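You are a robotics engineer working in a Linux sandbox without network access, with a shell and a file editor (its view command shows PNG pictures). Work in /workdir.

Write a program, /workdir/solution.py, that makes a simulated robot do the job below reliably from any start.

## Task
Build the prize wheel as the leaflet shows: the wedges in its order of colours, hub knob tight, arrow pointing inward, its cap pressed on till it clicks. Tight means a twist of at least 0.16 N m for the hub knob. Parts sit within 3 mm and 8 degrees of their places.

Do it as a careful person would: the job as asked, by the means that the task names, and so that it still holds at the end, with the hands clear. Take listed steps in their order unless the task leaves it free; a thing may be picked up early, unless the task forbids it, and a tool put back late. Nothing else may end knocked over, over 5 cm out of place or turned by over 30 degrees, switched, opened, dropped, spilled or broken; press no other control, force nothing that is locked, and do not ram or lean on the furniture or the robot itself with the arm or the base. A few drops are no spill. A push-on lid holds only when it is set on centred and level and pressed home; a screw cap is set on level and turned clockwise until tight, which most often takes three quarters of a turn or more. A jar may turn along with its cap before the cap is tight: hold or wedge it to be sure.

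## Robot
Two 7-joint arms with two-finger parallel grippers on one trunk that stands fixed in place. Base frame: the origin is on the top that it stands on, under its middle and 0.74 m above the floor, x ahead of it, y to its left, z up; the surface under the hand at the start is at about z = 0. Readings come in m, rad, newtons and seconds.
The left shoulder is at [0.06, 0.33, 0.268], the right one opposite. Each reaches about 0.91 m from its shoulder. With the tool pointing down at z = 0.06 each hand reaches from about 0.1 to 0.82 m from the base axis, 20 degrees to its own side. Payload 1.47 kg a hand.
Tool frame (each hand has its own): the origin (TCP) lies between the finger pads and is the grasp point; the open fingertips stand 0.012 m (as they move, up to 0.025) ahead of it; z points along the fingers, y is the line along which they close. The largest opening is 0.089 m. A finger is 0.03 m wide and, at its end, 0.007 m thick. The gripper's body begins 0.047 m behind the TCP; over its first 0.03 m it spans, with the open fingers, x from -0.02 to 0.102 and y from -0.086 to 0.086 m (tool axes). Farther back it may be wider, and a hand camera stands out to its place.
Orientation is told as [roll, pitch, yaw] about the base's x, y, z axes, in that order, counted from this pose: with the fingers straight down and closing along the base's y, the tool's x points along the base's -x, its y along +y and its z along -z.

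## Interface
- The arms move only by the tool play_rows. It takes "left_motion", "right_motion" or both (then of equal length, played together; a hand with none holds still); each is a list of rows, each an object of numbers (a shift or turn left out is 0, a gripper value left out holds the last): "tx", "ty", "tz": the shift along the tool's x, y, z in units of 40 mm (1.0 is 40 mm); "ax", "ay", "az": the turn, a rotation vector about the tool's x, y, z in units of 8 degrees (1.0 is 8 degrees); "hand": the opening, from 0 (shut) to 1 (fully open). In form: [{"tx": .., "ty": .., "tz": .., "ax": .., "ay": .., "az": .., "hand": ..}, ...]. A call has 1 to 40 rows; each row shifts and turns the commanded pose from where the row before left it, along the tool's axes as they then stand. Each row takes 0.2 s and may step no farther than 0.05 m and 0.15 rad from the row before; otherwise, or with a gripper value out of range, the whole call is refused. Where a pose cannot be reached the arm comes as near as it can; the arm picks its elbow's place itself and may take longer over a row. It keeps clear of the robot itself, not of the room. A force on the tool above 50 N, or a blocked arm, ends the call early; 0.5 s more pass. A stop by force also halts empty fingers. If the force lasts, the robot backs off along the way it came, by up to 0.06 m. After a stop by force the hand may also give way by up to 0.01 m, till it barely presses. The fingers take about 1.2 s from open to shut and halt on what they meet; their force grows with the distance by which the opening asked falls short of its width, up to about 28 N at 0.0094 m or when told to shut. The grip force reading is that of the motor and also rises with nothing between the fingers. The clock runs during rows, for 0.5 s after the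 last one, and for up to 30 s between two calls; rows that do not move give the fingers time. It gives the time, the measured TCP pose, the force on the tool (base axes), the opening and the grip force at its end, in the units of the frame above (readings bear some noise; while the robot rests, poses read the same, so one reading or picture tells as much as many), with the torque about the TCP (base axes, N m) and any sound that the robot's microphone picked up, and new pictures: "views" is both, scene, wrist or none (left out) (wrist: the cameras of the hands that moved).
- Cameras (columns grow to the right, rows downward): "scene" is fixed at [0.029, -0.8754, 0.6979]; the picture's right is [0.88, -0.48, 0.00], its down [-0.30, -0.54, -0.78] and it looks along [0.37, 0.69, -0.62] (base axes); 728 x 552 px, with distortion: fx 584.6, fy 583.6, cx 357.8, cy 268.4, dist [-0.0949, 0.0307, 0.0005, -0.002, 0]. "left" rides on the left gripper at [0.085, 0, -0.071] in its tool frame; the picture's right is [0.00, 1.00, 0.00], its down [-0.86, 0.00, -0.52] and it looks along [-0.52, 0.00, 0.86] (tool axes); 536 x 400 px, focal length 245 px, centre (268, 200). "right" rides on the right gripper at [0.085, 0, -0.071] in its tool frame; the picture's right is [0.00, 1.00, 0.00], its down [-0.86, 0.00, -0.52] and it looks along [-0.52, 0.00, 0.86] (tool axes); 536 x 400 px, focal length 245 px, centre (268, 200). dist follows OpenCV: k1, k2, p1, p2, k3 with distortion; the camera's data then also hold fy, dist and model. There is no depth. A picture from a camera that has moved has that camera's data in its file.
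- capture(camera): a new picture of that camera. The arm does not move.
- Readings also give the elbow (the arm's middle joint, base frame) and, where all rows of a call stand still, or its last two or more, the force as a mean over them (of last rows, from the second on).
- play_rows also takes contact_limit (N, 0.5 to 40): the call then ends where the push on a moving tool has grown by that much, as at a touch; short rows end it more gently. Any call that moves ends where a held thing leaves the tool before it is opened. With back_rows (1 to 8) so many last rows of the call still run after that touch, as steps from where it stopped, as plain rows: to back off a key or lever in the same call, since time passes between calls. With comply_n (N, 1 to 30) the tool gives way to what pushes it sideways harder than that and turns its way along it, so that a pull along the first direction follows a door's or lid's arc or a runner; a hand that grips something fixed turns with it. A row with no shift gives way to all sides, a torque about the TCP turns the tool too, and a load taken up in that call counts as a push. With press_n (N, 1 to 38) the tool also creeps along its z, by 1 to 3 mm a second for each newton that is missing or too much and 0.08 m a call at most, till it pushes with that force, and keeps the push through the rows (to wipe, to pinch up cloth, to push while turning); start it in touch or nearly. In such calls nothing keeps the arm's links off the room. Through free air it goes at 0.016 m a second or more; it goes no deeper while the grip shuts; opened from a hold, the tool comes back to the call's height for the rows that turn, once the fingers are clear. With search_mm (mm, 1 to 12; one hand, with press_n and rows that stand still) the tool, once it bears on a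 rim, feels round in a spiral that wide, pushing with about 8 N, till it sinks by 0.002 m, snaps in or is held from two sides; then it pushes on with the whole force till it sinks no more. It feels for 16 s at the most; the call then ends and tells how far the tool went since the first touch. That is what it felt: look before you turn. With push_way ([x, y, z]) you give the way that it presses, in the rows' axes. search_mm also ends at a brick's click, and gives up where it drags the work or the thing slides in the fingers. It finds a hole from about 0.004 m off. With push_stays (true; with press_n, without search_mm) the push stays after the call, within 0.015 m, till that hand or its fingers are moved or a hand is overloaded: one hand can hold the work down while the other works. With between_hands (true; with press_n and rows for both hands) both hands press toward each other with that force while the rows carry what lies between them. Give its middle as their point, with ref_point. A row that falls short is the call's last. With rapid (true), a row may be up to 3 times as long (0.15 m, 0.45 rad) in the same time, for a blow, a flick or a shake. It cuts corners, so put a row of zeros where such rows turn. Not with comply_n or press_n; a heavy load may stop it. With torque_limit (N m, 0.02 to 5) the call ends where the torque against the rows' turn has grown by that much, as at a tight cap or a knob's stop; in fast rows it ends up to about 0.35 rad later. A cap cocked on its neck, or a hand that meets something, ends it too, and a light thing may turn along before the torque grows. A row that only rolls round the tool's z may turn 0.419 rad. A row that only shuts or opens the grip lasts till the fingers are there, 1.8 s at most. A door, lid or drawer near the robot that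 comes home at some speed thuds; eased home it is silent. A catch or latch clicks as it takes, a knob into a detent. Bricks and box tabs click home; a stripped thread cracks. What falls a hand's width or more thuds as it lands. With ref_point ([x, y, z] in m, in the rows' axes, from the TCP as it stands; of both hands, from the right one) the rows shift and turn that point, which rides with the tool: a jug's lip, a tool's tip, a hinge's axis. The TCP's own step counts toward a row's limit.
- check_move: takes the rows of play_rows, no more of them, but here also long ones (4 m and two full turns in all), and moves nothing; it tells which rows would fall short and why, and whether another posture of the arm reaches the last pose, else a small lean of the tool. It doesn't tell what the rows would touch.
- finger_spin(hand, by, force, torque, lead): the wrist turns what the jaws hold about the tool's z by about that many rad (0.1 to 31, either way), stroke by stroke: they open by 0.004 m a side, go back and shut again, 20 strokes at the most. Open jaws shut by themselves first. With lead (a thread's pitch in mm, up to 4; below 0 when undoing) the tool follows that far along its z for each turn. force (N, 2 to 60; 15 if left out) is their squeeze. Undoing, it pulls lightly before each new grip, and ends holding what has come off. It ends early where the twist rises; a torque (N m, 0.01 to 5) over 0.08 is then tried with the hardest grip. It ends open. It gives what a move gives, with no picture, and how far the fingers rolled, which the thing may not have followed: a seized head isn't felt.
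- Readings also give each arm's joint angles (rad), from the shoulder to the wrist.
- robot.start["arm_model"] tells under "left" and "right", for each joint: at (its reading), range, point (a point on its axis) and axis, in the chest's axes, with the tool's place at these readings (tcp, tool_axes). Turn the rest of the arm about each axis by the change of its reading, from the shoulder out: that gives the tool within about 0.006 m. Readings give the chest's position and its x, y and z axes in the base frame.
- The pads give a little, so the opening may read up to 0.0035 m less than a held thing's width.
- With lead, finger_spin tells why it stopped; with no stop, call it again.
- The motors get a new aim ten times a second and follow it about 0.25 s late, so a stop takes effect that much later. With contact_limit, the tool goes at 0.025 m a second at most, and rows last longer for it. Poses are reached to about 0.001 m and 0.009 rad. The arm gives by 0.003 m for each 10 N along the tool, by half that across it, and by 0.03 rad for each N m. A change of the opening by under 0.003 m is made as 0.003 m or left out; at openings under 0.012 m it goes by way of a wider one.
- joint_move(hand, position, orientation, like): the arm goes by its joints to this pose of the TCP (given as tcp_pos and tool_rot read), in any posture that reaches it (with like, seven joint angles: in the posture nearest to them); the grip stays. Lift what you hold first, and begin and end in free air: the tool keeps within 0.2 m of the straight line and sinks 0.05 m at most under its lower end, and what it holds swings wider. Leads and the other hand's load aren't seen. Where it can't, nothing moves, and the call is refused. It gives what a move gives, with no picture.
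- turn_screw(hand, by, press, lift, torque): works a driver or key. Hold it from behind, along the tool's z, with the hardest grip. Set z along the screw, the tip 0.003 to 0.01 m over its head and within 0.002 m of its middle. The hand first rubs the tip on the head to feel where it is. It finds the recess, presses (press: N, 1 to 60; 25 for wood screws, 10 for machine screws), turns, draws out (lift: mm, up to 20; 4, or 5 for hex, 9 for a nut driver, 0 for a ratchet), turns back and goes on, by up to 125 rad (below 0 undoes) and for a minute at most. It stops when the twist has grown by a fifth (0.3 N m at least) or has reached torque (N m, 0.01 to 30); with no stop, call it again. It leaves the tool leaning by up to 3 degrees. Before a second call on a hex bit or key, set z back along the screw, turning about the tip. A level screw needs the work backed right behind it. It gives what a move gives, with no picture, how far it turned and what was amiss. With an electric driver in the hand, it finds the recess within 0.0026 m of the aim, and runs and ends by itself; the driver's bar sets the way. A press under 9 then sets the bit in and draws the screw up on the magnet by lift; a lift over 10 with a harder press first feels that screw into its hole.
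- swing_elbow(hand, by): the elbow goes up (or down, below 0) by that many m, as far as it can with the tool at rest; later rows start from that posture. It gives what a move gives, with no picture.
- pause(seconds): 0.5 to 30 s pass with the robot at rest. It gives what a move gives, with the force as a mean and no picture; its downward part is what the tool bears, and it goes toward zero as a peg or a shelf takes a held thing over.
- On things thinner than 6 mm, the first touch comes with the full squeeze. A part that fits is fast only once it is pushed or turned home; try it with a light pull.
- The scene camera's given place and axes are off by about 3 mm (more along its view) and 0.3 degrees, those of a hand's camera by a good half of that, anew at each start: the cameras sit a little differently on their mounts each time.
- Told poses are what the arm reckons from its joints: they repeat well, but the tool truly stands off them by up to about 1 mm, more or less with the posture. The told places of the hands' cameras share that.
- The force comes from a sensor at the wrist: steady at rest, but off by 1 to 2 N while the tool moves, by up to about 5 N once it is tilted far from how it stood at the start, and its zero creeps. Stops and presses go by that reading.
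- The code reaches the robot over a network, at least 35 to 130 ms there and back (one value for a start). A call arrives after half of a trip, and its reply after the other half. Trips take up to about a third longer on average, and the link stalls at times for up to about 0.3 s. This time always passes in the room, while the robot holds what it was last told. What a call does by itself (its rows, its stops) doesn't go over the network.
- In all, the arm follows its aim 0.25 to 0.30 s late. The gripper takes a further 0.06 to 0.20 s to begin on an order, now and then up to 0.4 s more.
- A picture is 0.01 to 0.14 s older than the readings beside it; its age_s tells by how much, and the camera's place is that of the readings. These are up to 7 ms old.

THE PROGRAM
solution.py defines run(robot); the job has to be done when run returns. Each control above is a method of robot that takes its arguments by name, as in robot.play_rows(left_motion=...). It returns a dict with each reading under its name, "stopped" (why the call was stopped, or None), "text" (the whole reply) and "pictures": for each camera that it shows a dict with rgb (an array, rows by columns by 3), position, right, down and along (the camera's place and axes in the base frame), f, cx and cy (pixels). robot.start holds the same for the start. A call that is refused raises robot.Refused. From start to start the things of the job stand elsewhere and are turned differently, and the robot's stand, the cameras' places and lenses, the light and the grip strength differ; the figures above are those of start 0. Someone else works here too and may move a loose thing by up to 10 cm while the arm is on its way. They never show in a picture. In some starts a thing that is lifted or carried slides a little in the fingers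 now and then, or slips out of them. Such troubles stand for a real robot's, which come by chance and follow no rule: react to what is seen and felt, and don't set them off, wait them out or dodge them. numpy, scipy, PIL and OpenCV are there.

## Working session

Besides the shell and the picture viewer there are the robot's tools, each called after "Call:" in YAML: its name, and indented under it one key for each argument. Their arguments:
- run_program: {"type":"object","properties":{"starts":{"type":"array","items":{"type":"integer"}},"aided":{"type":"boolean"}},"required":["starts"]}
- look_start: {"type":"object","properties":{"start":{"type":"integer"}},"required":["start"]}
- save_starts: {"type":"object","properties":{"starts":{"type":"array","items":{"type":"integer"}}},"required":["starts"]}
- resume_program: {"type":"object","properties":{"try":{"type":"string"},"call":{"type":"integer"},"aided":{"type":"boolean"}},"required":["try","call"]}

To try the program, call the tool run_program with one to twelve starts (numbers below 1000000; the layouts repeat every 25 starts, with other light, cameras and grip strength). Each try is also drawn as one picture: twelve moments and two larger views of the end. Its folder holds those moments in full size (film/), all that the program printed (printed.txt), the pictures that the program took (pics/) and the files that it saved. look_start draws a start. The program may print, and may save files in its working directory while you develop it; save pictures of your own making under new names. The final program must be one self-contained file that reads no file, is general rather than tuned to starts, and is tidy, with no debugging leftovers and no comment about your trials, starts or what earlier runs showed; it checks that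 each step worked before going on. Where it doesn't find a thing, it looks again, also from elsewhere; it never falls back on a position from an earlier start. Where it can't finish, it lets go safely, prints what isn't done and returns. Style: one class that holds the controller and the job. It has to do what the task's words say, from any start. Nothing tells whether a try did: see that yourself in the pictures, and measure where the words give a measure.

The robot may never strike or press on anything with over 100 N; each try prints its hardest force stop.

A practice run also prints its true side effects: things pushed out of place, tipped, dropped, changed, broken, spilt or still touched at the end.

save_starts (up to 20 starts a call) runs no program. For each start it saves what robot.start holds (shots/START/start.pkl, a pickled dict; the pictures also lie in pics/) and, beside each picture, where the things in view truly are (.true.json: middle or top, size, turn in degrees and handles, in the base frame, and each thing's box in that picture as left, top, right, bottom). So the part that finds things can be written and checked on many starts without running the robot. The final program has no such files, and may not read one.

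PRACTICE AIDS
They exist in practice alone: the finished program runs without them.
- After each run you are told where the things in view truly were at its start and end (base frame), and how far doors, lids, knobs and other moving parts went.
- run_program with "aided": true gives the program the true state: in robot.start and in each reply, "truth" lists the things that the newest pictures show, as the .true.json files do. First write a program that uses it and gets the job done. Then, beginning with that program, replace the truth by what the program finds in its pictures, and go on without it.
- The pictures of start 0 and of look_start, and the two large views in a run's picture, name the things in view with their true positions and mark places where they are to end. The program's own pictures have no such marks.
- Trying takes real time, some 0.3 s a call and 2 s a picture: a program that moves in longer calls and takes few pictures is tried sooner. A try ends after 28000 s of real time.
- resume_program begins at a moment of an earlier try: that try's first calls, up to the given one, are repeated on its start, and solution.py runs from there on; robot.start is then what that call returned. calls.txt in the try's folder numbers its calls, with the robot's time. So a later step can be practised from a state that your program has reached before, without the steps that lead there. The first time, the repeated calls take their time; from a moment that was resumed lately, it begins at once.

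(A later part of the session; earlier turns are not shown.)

```bash
cd /workdir && ls && wc -l src/*.py && cat src/job.py
```

```text
build.sh
dev_job.py
dev_survey.py
dev_x1.py
dev_x2.py
devlib.py
dims.py
ds.py
dv.py
ed.py
ex1.py
ex2.py
ex3.py
fake.py
fingercal.py
grid.py
idx.py
kin0.py
lay.py
lg.py
lib.py
mont.py
o.sh
pics
plotlay.py
pv.py
pv2.py
rl.py
runs
sh.py
sh2.py
shots
showlog.py
solution.py
src
src_v1
start0
t.py
t10.py
t11.py
t12.py
t13.py
t14.py
t15.py
t16.py
t17.py
t18.py
t19.py
t2.py
t20.py
t3.py
t4.py
t5.py
t6.py
t7.py
t9.py
tmp
vis0.py
  226 src/ctl.py
  214 src/geo.py
   43 src/head.py
  555 src/job.py
  133 src/kin.py
   50 src/leaf.py
  131 src/parts.py
  184 src/see.py
   68 src/survey.py
 1604 total

    def on_table(self, point):
        local = apply(inv(self.leaflet), point)[:2]
        return (local > WORK_AREA[0]).all() and (local < WORK_AREA[1]).all()

    def loose(self, kind):
        """The loose parts of a kind, the surest first."""
        return sorted((part for part in self.parts if part["kind"] == kind and not part["built"]),
                      key=lambda part: -part["score"])

    def work(self, *kinds):
        """The parts that are built in: all, or those of some kinds."""
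        return [part for part in self.parts if part["built"] and part["kind"] in (kinds or SHAPES)]

    def add(self, kind, pose, score=1.0, built=False):
        self.parts.append({"kind": kind, "pose": pose, "score": score, "built": built})

    def forget(self, *parts):
        self.parts = [known for known in self.parts if not any(known is part for part in parts)]

    def note(self, view, kinds=tuple(GRIPS)):
        """Bring the list of loose parts up to date with a view."""
        for part in self.work():
            view = without(view, silhouette(SHAPES[part["kind"]][0], part["pose"], view))
        for part in self.parts:
            model = SHAPES[part["kind"]][0]
            if not part["built"] and shown_share(model, part["pose"], view) == 1:
                shape = silhouette(model, part["pose"], view) > 0
                if np.mean((view["off table"][shape] > OFF_TABLE) | (view["light"][shape] < -0.8)) < 0.15:
                    self.forget(part)
        for kind, T, score in sightings(view, kinds, self.on_table):
            new = {"kind": kind, "pose": T}
            rivals = [part for part in self.parts if inside(new, part) or inside(part, new)]
            if score > 0.45 and all(not part["built"] and score > part["score"] for part in rivals):
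                self.forget(*rivals)
                self.add(kind, T, score)

    def base_in(self, views):
        """The base's pose, with the socket in the right corner, if these views show that clearly."""
        found = [(score, T) for view in views for _, T, score in sightings(view, ["base"], self.on_table)]
        if not found:
            return None
        model, T = SHAPES["base"][0], max(found, key=lambda item: item[0])[1]
        T = refine(model[:1], T, views, [0.005, 0.005, 0.0005, FIXED, FIXED, 0.03])[0]
        corners = [T @ frame(yaw=k * np.pi / 2) for k in range(4)]
        votes = np.zeros((4, len(views)))
        for k, j in np.ndindex(votes.shape):
            if in_sight(views[j], apply(corners[k], SOCKET[None, :3, 3]), 0.6)[0]:
                votes[k, j] = refine(model[1:2], corners[k], [views[j]], [0.002, 0.002] + [FIXED] * 4, (3, 2))[1]
        print("socket votes", votes.max(1).round(2).tolist())  #D
        second, first = np.sort(votes.max(1))[-2:]
        return corners[int(votes.max(1).argmax())] if first > max(0.55, second + 0.15) else None

    def find_base(self, near, views):
        """The base's pose, from these views or from further ones round a place."""
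        cells = np.c_[np.vstack([circle(0.15, near[:2], 12), circle(0.07, near[:2], 4)]), np.full(16, SOCKET_TOP)]
        further = chain(self.survey(cells, 0.3), self.survey(cells, 0.2), self.survey(self.work_cells(), 0.3))
        while (base := self.base_in(views)) is None:
            views = views[-5:] + [next(further, None)]
            if views[-1] is None:
                raise RuntimeError("the base is not to be seen")
        return base

    def take_stock(self):
        """Look the table over till the leaflet is read and the parts are found."""
        views = self.find_room()
        for hand, view in zip(HANDS, views):
            view["hidden"] |= self.screens(hand, view)
            self.note(view, tuple(SHAPES))
        further = self.survey(self.work_cells(), 0.3)
        while not all(sum(part["score"] > SURE for part in self.loose(kind)) > (kind in WEDGES) for kind in SHAPES):
            view = next(further, None)
            if view is None:
                break
            views.append(view)
            self.note(view, tuple(SHAPES))
        further = self.survey(apply(self.leaflet, leaflet_points([(-0.12, 0.15)] * 8)), 0.25)
        while (colours := read_colours(views, self.leaflet)) is None:
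            views.append(next(further, None))
            if views[-1] is None:
                raise RuntimeError("the leaflet's colours cannot be read")
        self.colours = colours
        base = self.find_base(apply(self.leaflet, [-0.28, 0, 0]), views)
        print("stock", len(views), self.colours, [(p["kind"], p["pose"][:2, 3].round(3).tolist(), round(float(p["score"]), 2)) for p in self.parts])  #D
        self.forget(*self.loose("base"))
        self.add("base", base, built=True)

    def find(self, kind, near):
        """A loose part of this kind; if none is known, it is looked for near a place and then everywhere."""
        cells = self.work_cells()
        close = cells[norm(cells[:, :2] - near[:2], axis=1) < 0.13]
        further = chain(self.survey(close, 0.25), self.survey(cells, 0.3), self.survey(cells, 0.18))
        while not any(part["score"] > SURE for part in self.loose(kind)):
            view = next(further, None)
            if view is None:
                break
            self.note(view)
            print("   looked for", kind, [round(p["score"], 2) for p in self.loose(kind)])  #D
            dev_lost(self, kind)  #D
        if not self.loose(kind):
            raise RuntimeError(f"the {kind} is not to be found")
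        return self.loose(kind)[0]

    # The wheel as far as it is built

    def work_model(self, parts, T):
        """All that is built as one model in frame T; only these parts keep their edges, the rest just hide them."""
        solids = [(part, *solid) for part in self.work()
                  for solid in placed(SHAPES[part["kind"]][0], inv(T) @ part["pose"])]
        model = []
        for part, edges, corners in solids:
            top = corners[:, 2].max() if len(corners) else edges[:, 2].max() + 0.001
            edges = edges if any(part is wanted for wanted in parts) else edges[:0]
            for another, _, around in solids:
                if another is not part and len(around):
                    edges = edges[~encloses(around, edges[:, :3], 0.0002)]
            model.append((top, edges, corners))
        return [solid[1:] for solid in sorted(model, key=lambda solid: solid[0])]

    def shift(self, parts, change):
        for part in parts:
            part["pose"] = change @ part["pose"]

    def sight(self, view):
        """Fit the wheel to a view, or the base while it has none, and move the rest along; tells whether it was seen."""
        wheel = self.work("disc", *WEDGES, "ring", "spacer", "knob")
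        stand = self.work("base", "bearing", *POINTER)
        old = (wheel or stand)[0]["pose"]
        model = self.work_model(wheel or stand[:1], old)
        T = frame([*old[:2, 3], SEATS["disc"][1] if wheel else 0], yaw_of(old))
        T = search(model, T, [view], 0.003, np.linspace(-0.39, 0.39, 65) if wheel else np.linspace(-0.03, 0.03, 7))
        T, support = refine(model, T, [view], [0.002, 0.002, 0.0004, 0.001, 0.001, 0.02], (3, 2, 2))
        print("   sight", "disc" if wheel else "base", round(support, 2), vec(inv(old) @ T), round(T[2, 3] * 1e3, 1))  #D
        show(view, model, T, "disc" if wheel else "base")  #D
        if support > FAIR:
            self.shift(wheel or stand, T @ inv(old))
            if wheel:
                self.shift(stand, frame([*(T - stand[0]["pose"])[:2, 3], 0]))
                self.count_pockets(view)
        return support > FAIR

    def sight_socket(self, view):
        """Fit the socket and what stands in it to a view, and move all that is built along."""
        old = self.seats("post")[0]
        model = [(edges[norm(edges[:, :2], axis=1) < 0.02], corners)
                 for edges, corners in self.work_model(self.work("base", *POINTER), old)]
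        T, support = refine(model, search(model, old, [view], 0.005), [view], [0.001, 0.001, 0.0004, FIXED, FIXED, 0.01], (2, 2))
        print("   socket", round(support, 2), vec(inv(old) @ T), len(visible_edges(model, T, view)))  #D
        show(view, model, T, "socket")  #D
        if support > FAIR:
            self.shift(self.work(), frame([*(T - old)[:2, 3], 0]))

    def shows(self, part, view):
        """Whether a view shows a part that was built in at its place."""
        model, colour = self.work_model([part], part["pose"]), SHAPES[part["kind"]][1]
        T, support = refine(model, search(model, part["pose"], [view], 0.002), [view], [0.001] * 3 + [FIXED, FIXED, 0.01], (2, 2))
        shape = silhouette(SHAPES[part["kind"]][0], T, view)
        tinted = cv2.countNonZero(shape & colour_mask(view, colour)) / max(cv2.countNonZero(shape), 1)
        print("   shows", part["kind"], round(support, 2), round(tinted, 2), vec(inv(part["pose"]) @ T), len(visible_edges(model, T, view)))  #D
        show(view, model, T, "shows")  #D
        return support > FAIR

    def count_pockets(self, view):
        """Should the wheel have spun by whole pockets, tell by how many from the colours of its wedges."""
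        disc = self.work("disc")[0]["pose"]
        spins = [disc @ frame(yaw=k * np.pi / 4) @ inv(disc) for k in range(8)]
        spots = [(x, y * (PEG_RADIUS + x), 0.008) for x in (-0.045, -0.03, -0.015) for y in (-0.25, 0.25)]
        votes = 0.7 * np.eye(8)[0]
        for part in self.work(*WEDGES):
            mask = colour_mask(view, part["kind"])
            votes += [sample(mask, project(view, apply(spin @ part["pose"], spots))).mean() for spin in spins]
        if votes.argmax(): print("   SPUN", votes)  #D
        self.shift(self.work("disc", *WEDGES), spins[int(votes.argmax())])

    def refind_work(self):
        """Look for the base anew, and take what is built on it along."""
        old = self.work("base")[0]["pose"]
        self.shift(self.work(), self.find_base(old[:3, 3], []) @ inv(old))

    def seats(self, kind):
        """The poses in which the next part of a kind would sit right."""
        anchor, level, _, _ = SEATS[kind]
        T = self.work(anchor)[0]["pose"] @ frame([0, 0, level - (SEATS[anchor][1] if anchor in SEATS else 0)])
        if kind in WEDGES:
            return np.array([T @ frame(yaw=-len(self.work(*WEDGES)) * np.pi / 4) @ frame([PEG_RADIUS, 0, 0])])
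        T = T @ SOCKET if kind == "post" else T @ frame(yaw=0.75 * np.pi) if kind == "disc" else T
        return np.array([T @ frame(yaw=yaw) for yaw in np.arange(0, 6.28, SHAPES[kind][2] or np.pi / 8)])

    # Planning how a part gets there

    def efforts(self, hand, poses, opening, lift, but=None):
        """The strain of coming down on each of these tool poses from a height, and the postures up there."""
        distinct, back = np.unique(poses.reshape(-1, 16).round(5) + 0.0, axis=0, return_inverse=True)
        low = distinct.reshape(-1, 4, 4)
        q, costs = self.postures(hand, np.vstack([low, raised(low, lift)]), opening, but, count=48)
        back = back.reshape(poses.shape[:-2])
        return costs.reshape(2, -1).max(0)[back], q[len(low):][back]

    def grips(self, part, leans):
        """Yield the ways to grip a loose part with these leans: hand, grasps, their strains, postures above."""
        kind = part["kind"]
        for hand, lean, endwise in product(HANDS, leans, {False, kind == "arrow"}):
            poses = grasps(kind, lean, endwise)
            costs, q = self.efforts(hand, part["pose"] @ poses, span(kind, poses[0]) + 0.022, 0.05, part)
            usable = ranked(costs)
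            if len(usable):
                costs += lean_cost(poses) + 0.1 * np.abs(q - self.joints(hand)).max(1) + endwise
                yield hand, poses[usable], costs[usable], q[usable]

    def seating(self, hand, kind, poses, but=None):
        """For grasps of a part: the least strain of seating it, counting a poor view."""
        seats, width = self.seats(kind), GRIPS[kind][0]
        if span(kind, poses[0]) != width:
            return np.full(len(poses), np.inf)
        costs = self.efforts(hand, seats[None] @ poses[:, None], width + 0.01, 0.04, but)[0].min(1)
        if kind in WEDGES:
            aside = np.abs(np.arctan2(poses[:, 0, 1], poses[:, 1, 1]))
            costs += np.where(aside < 1.2, 1.5 * aside ** 2, np.inf)
        return np.where(poses[:, 2, 2] < (-0.999 if kind == "knob" else -0.9), costs, np.inf)

    def free_spots(self, kind, but=None):
        """Poses on the table where a part could be laid down, with room for the fingers."""
        size = norm(corners_of(SHAPES[kind][0])[:, :2], axis=1).max()
        cells = self.work_cells()
        local = apply(inv(self.leaflet), cells)
        cells = cells[(np.abs(local[:, 1]) < 0.56 - size) & (local[:, 0] > -0.5 + size) & (cells[:, 0] > 0.08 + size)]
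        balls = np.c_[cells[:, :2], np.full((len(cells), 2), [0.004, max(size + 0.012, 0.055)])][:, None]
        free = gap_to_solids(balls, self.solids(but) + self.fixtures("left") + self.fixtures("right")) > 0
        return np.array([frame(cell) for cell in cells[free]]).reshape(-1, 4, 4)

    def stopovers(self, kind, but=None):
        """Free poses on the table, and the strain of taking a part from there to its seat."""
        spots, grips = self.free_spots(kind, but), np.vstack([grasps(kind, lean) for lean in (0, -0.2, 0.2, 0.35)])
        poses = (spots[:, None] @ np.array([frame(yaw=k * np.pi / 4) for k in range(8)])).reshape(-1, 4, 4)
        costs = np.full(len(poses), 20.0)
        for hand in HANDS if len(poses) else ():
            onward = self.seating(hand, kind, grips, but) + lean_cost(grips)
            lifting = self.efforts(hand, poses @ grips[onward.argmin()], GRIPS[kind][0] + 0.022, 0.08, but)[0]
            costs = np.minimum(costs, lifting + onward.min() + norm(poses[:, :2, 3] - self.seats(kind)[0, :2, 3], axis=1))
        return poses, costs

    def plans(self, part):
        """Ways to take up a part, the easiest first: cost, hand, grasp, and whether it can then be seated."""
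        kind, found, stops = part["kind"], [], None
        for leans in ((0,), (-0.2, 0.2, -0.4, 0.35), (-0.6, -0.8, -1.0)):
            options = list(self.grips(part, leans))
            for hand, poses, costs, _ in options:
                costs = costs + self.seating(hand, kind, poses, part)
< truncated lines 318-337 >
...             return self.reaches(hand, goal)
            if self.held[hand] and not self.holding(hand):
                break
        return False

    # Handling a part

    def holding(self, hand):
        """Whether the fingers still hold their part."""
        if self.held[hand] and "left the tool" in (self.state["stopped"] or ""):
            self.play(hand, [{}] * 5)
        if self.held[hand] and self.opening(hand) < 0.005:
            print("   LOST", self.held[hand]["kind"], vec(self.tool(hand)), self.sounds)  #D
            self.last_seen, self.held[hand] = self.tool(hand)[:3, 3], None
            self.rise(hand, 0.04, step=0.01)
            self.grip(hand, WIDEST)
        return self.held[hand] is not None

    def load(self, hand):
        """The pose of the part in a hand."""
        return self.tool(hand) @ self.held[hand]["pose"]

    def pick(self, part, hand, grasp):
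        """From above a part: find it again, grip it and lift it. Tells whether the hand has it."""
        kind, width, height = part["kind"], span(part["kind"], grasp), GRIPS[part["kind"]][1]
        model, _, period = SHAPES[kind]
        first, start = self.look(hand), self.tool(hand)
        T, support = recognise(kind, part["pose"], first)
        print("   seen", round(support, 2), vec(inv(part["pose"]) @ T))  #D
        show(first, model, T, "seen " + kind)  #D
        self.last_seen = part["pose"][:3, 3]
        if support < 0.55:
            self.forget(part)
            self.note(without(first, self.screens(hand, first)))
            return False
        part["pose"] = T
        over = corners_of(model)[:, 2].max() - height + 0.01
        self.move(hand, raised(T @ grasp, over), 0.02, min(width + 0.024, WIDEST))
        stopped = self.move(hand, T @ grasp, 0.005, contact_limit=5, views="wrist")
        second = self.view(hand)
        spread = [0.003, 0.003, 0.0003, FIXED, FIXED, 0.05 if period else FIXED]
        T = refine(model, search(model, T, [first, second], 0.006), [first, second], spread, (3, 2, 2))[0]
        support = refine(model, T, [second], [FIXED] * 6, (2,))[1]
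        print("   at grasp", round(support, 2), vec(T), vec(inv(T @ grasp) @ self.tool(hand)), stopped[:50])  #D
        if not stopped and support > 0.25:
            self.settle(hand, T @ grasp, 0.0008)
            self.grip(hand, 0)
            if abs(self.opening(hand) - width) < 0.003:
                pose = inv(self.tool(hand)) @ T
                pose[1, 3] = inv(grasp)[1, 3]
                self.held[hand] = {"kind": kind, "pose": pose}
                self.forget(part)
                self.rise(hand, (start - self.tool(hand))[2, 3], step=0.02)
                return self.holding(hand)
            print("   WIDTH", self.opening(hand))  #D
            self.grip(hand, min(width + 0.024, WIDEST))
        self.move(hand, start, 0.02)
        self.grip(hand, WIDEST)
        return False

    def in_hand(self, hand, view):
        """Measure where the part sits in the fingers; gives the view without it."""
        held = self.held[hand]
        model, before = SHAPES[held["kind"]][0], view["tool"] @ held["pose"]
        T, support = held_pose(held["kind"], before, view)
        print("   in hand", round(support, 2), vec(inv(before) @ T), self.opening(hand), "SLID" * bool(norm((T - before)[:3, 3]) > 0.0012 or T[:3, 2] @ before[:3, 2] < 0.999))  #D
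        show(view, model, T, held["kind"])  #D
        held["pose"] = inv(view["tool"]) @ T
        return without(view, silhouette(model, T, view))

    def carry(self, hand, poses, costs, height):
        """Take the held part to a height above the easiest of these poses; tells which one that is."""
        goals, opening = poses @ inv(self.held[hand]["pose"]), self.opening(hand) + 0.01
        lift = height - poses[0, 2, 3]
        strains, q = self.efforts(hand, goals, opening, lift)
        costs = costs + strains + 0.15 * np.abs(q - self.joints(hand)).max(1)
        for k in ranked(costs)[:6]:
            arrived = self.approach(hand, goals[k], (lift, lift + 0.04), opening)
            if not self.holding(hand):
                return None
            if arrived:
                return k
        return None

    def release(self, hand):
        self.held[hand] = None
        self.grip(hand, self.opening(hand) + 0.012)

    def withdraw(self, hand):
        """Rise from a part that was let go, open the hand, and look."""
        goal = raised(self.tool(hand), max(0.045, 0.14 - self.tool(hand)[2, 3]))
        for _ in range(3):
            if not self.play(hand, self.rows(hand, goal, 0.015) + [{"hand": 1.0}, {}, {}, {}], views="wrist"):
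                break
        return self.view(hand)

    def put_down(self, hand):
        """Lay the held part on a free spot from which it is easily taken to its seat."""
        kind = self.held[hand]["kind"]
        spots, costs = self.stopovers(kind)
        for _ in range(3):
            k = self.carry(hand, spots, costs, CARRY_HEIGHT) if len(spots) else None
            if k is None:
                break
            self.in_hand(hand, self.look(hand))
            goal = spots[k] @ inv(self.held[hand]["pose"])
            self.move(hand, raised(goal, 0.035), 0.015)
            self.move(hand, raised(goal, 0.005), 0.005, contact_limit=5) or self.move(hand, raised(goal, -0.006), 0.0015, contact_limit=3)
            if not self.holding(hand):
                return
            print("   put down", vec(self.load(hand)))  #D
            if self.load(hand)[2, 3] < 0.005:
                self.add(kind, frame([*self.load(hand)[:2, 3], 0], yaw_of(self.load(hand))))
                self.release(hand)
                self.withdraw(hand)
                return
            self.rise(hand, CARRY_HEIGHT, step=0.015)
            costs[norm(spots[:, :2, 3] - spots[k, :2, 3], axis=1) < 0.1] = np.inf
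        if self.holding(hand):
            raise RuntimeError(f"there is no place to lay the {kind} down")

    def insert(self, hand, way):
        """From above its seat, lower the held part in; gives how high it then stands, if it went in."""
        kind = self.held[hand]["kind"]
        anchor, level, mouth, clear = SEATS[kind]
        hover = clear - level + 0.003

        def goal(height):
            return raised(self.seats(kind)[way], height) @ inv(self.held[hand]["pose"])

        def standing():
            return (self.load(hand) - self.seats(kind)[way])[2, 3]

        # What goes on the post hides it unless the hand stands aside.
        self.move(hand, self.tool(hand) @ frame(np.multiply([-0.01, 0.022, 0], anchor == "post")), views="wrist")
        view = self.in_hand(hand, self.view(hand))
        if kind != "disc" and not self.sight(view):
            return None
        if kind in POINTER:
            self.sight_socket(view)
        self.move(hand, goal(hover + 0.008), 0.015)
        self.move(hand, goal(hover), 0.004, contact_limit=5, views="wrist")
        for attempt, probe in enumerate(PROBES):
            if not self.holding(hand):
                return None
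            if attempt < 2:
                view = self.in_hand(hand, self.view(hand))
                if kind not in POINTER + ("disc",):
                    self.sight(view)
            aside = frame([*(self.tool(hand)[:2, :2] @ probe), 0])
            self.settle(hand, aside @ goal(min(standing(), hover)))
            self.rise(hand, -standing() - 0.004, step=0.002, contact_limit=3 if kind in WEDGES else 5)
            if not self.holding(hand):
                return None
            print("   lower", attempt, vec(inv(self.seats(kind)[way]) @ self.load(hand)), self.state[hand + "_force"], self.state[hand + "_torque"], (self.state["stopped"] or "FREE")[:16])  #D
            if kind == "knob" and self.catch_thread(hand):
                return standing()
            if kind not in WEDGES + ("knob",) and 0.0015 < standing() < clear - level + 0.001:
                self.rise(hand, -standing() - 0.004, step=0.002, contact_limit=11, views="wrist")
                if not self.holding(hand):
                    return None
                self.in_hand(hand, self.view(hand))
                print("   firmly", vec(inv(self.seats(kind)[way]) @ self.load(hand)), self.state[hand + "_force"], self.sounds)  #D
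            if kind != "knob" and standing() < mouth - level - 0.0035:
                return standing()
            self.rise(hand, 0.003 if attempt else hover - standing(), step=0.004, views="none" if attempt else "wrist")
        return None

    def catch_thread(self, hand):
        """Start the knob on its stud, and tell by a light pull whether the thread has caught."""
        room = self.state[hand + " joints allow a turn about the tool's z of"]
        self.play(hand, [{}] * 2 + [{"az": 2.0}] * int(min(max(room) - 0.2, 3.2) / np.radians(16)), press_n=4, torque_limit=0.15)
        if not self.holding(hand):
            return False
        print("   turned", room, vec(self.load(hand)), self.state[hand + "_force"], self.state["stopped"])  #D
        self.rise(hand, 0.002)
        slack = self.state[hand + "_force"][2]
        caught = "force" in self.rise(hand, 0.006, step=0.001, contact_limit=3)
        print("   pulled", caught, slack, vec(self.load(hand)), self.state[hand + "_force"], self.state["stopped"])  #D
        return caught

    def tighten(self, hand):
        """Screw the knob down till it takes the torque."""
        for _ in range(5):
            self.state = self.robot.finger_spin(hand=hand, by=25, force=25, torque=KNOB_TORQUE, lead=1.25)
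            print("   spin", self.state["t"], vec(self.load(hand)), self.opening(hand), words(self.state))  #D
            if "rose to the torque" in (self.state["stopped"] or ""):
                return True
        return False

    def push_home(self, hand, kind, seat, standing):
        """Push a part down with the fingertips, upright if the arm can; tells whether it went home."""
        (opening, top), axes = PUSHES[kind], self.tool(hand)[:3, :3]
        upright = turn(Z, np.arctan2(-axes[0, 1], axes[1, 1])) @ DOWN
        home = frame(seat[:3, 3] + (top + fingertip(opening)) * Z, axes=upright)
        q, cost = self.postures(hand, raised(home, 0.03)[None], opening, near=self.joints(hand), count=180)
        if not np.isfinite(cost[0]) or np.abs(q[0] - self.joints(hand)).max() > 1.0:
            lowest = [-0.014 * np.clip(np.round(axes[2, 0] / 0.2), -1, 1), 0, fingertip(opening)]
            home = frame(seat[:3, 3] + top * Z - axes @ lowest, axes=axes)
        self.rise(hand, top - GRIPS[kind][1] + 0.012, step=0.01)
        self.grip(hand, opening)
        for _ in range(3):
            self.move(hand, raised(home, standing + 0.008), 0.005, contact_limit=5)
            self.settle(hand, raised(home, standing + 0.008), 0.0006)
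            standing += 0.008
            for _ in range(25):
                before, limit = standing, float(np.clip(HARDEST_PUSH - self.state[hand + "_force"][2], 3, 40))
                stopped = self.move(hand, raised(home, standing - (0.012 if standing > 0.008 else 0.005)), 0.004, contact_limit=limit)
                standing = (self.tool(hand) - home)[2, 3]
                print("   push", ((self.tool(hand) - home)[:3, 3] * 1e3).round(1), round(home[2, 2], 2), self.state[hand + "_force"], self.opening(hand), stopped[30:60], self.sounds)  #D
                if standing < -0.003:
                    return False
                if "snap" in self.sounds if kind == "cap" else before - 0.0007 < standing < 0.0015:
                    return True
                if "force" in stopped:
                    break
            if standing < 0.003 and kind != "cap":
                return True
        return False

    def seat(self, hand):
        """Take the held part to its seat and leave it there; tells whether it sits right."""
        kind = self.held[hand]["kind"]
        way = self.carry(hand, self.seats(kind), 0, max(CARRY_HEIGHT, SEATS[kind][3] + 0.02))
        self.sounds = ""
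        standing = None if way is None else self.insert(hand, way)
        if standing is None:
            if way is not None and self.holding(hand):
                self.rise(hand, SEATS[kind][3] + 0.02 - self.load(hand)[2, 3], step=0.01)
            if self.holding(hand):
                dev_stop("not inserted")  #D
                self.put_down(hand)
                self.refind_work()
            return False
        seat = self.seats(kind)[way if kind in ("bearing", "cap") else 0]
        sits = self.tighten(hand) if kind == "knob" else True
        self.release(hand)
        if "snap" not in self.sounds if kind == "cap" else kind in PUSHES and standing > 0.0015:
            sits = self.push_home(hand, kind, seat, standing)
        self.add(kind, seat, built=True)
        view = self.withdraw(hand)
        if kind not in POINTER:
            self.sight(view)
        self.shows(self.parts[-1], view)
        if not sits: dev_stop("does not sit")  #D
        return sits

    # The job

    def fit(self, kind):
        """Fetch a part of this kind and build it in, starting over after each setback."""
        for _ in range(10):
            part = self.find(kind, self.last_seen)
            lift = max(CARRY_HEIGHT - part["pose"][2, 3], 0.05)
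            for cost, hand, grasp, direct in self.plans(part)[:8]:
                print(f"t={self.state['t']} c{len(LOG)}", kind, hand, round(cost, 2), "direct" if direct else "RELAY", "lean", round(np.arcsin(grasp[2, 0]), 2), "yaw", round(np.arctan2(grasp[0, 1], grasp[1, 1]), 2))  #D
                if kind == "disc" and direct:
                    self.scout(hand, grasp)
                if self.approach(hand, part["pose"] @ grasp, (lift, 0.07, 0.05), span(kind, grasp) + 0.022, part):
                    break
            else:
                raise RuntimeError(f"the {kind} is out of reach")
            if self.pick(part, hand, grasp):
                if not direct:
                    self.put_down(hand)
                elif self.seat(hand):
                    dev_done(self)  #D
                    return
        raise RuntimeError(f"the {kind} could not be fitted")

    def scout(self, hand, grasp):
        """Sight the axle with the hand that is to bring the disc, which will hide it."""
        goals = self.seats("disc") @ grasp
        for _ in range(2):
            for k in ranked(self.efforts(hand, goals, WIDEST, 0.08)[0])[:4]:
                if self.approach(hand, raised(goals[k], 0.05), (0.03,), WIDEST):
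                    if self.sight(self.look(hand)):
                        return
                    break
            self.refind_work()
            goals = self.seats("disc") @ grasp

    def build(self):
        if not self.parts:  #D
            self.take_stock()
        self.last_seen = self.work("base")[0]["pose"][:3, 3]
        for kind in ["bearing", "disc", *self.colours, "ring", "spacer", "knob", "post", "arrow", "cap"][len(self.work()) - 1:]:
            self.fit(kind)
```

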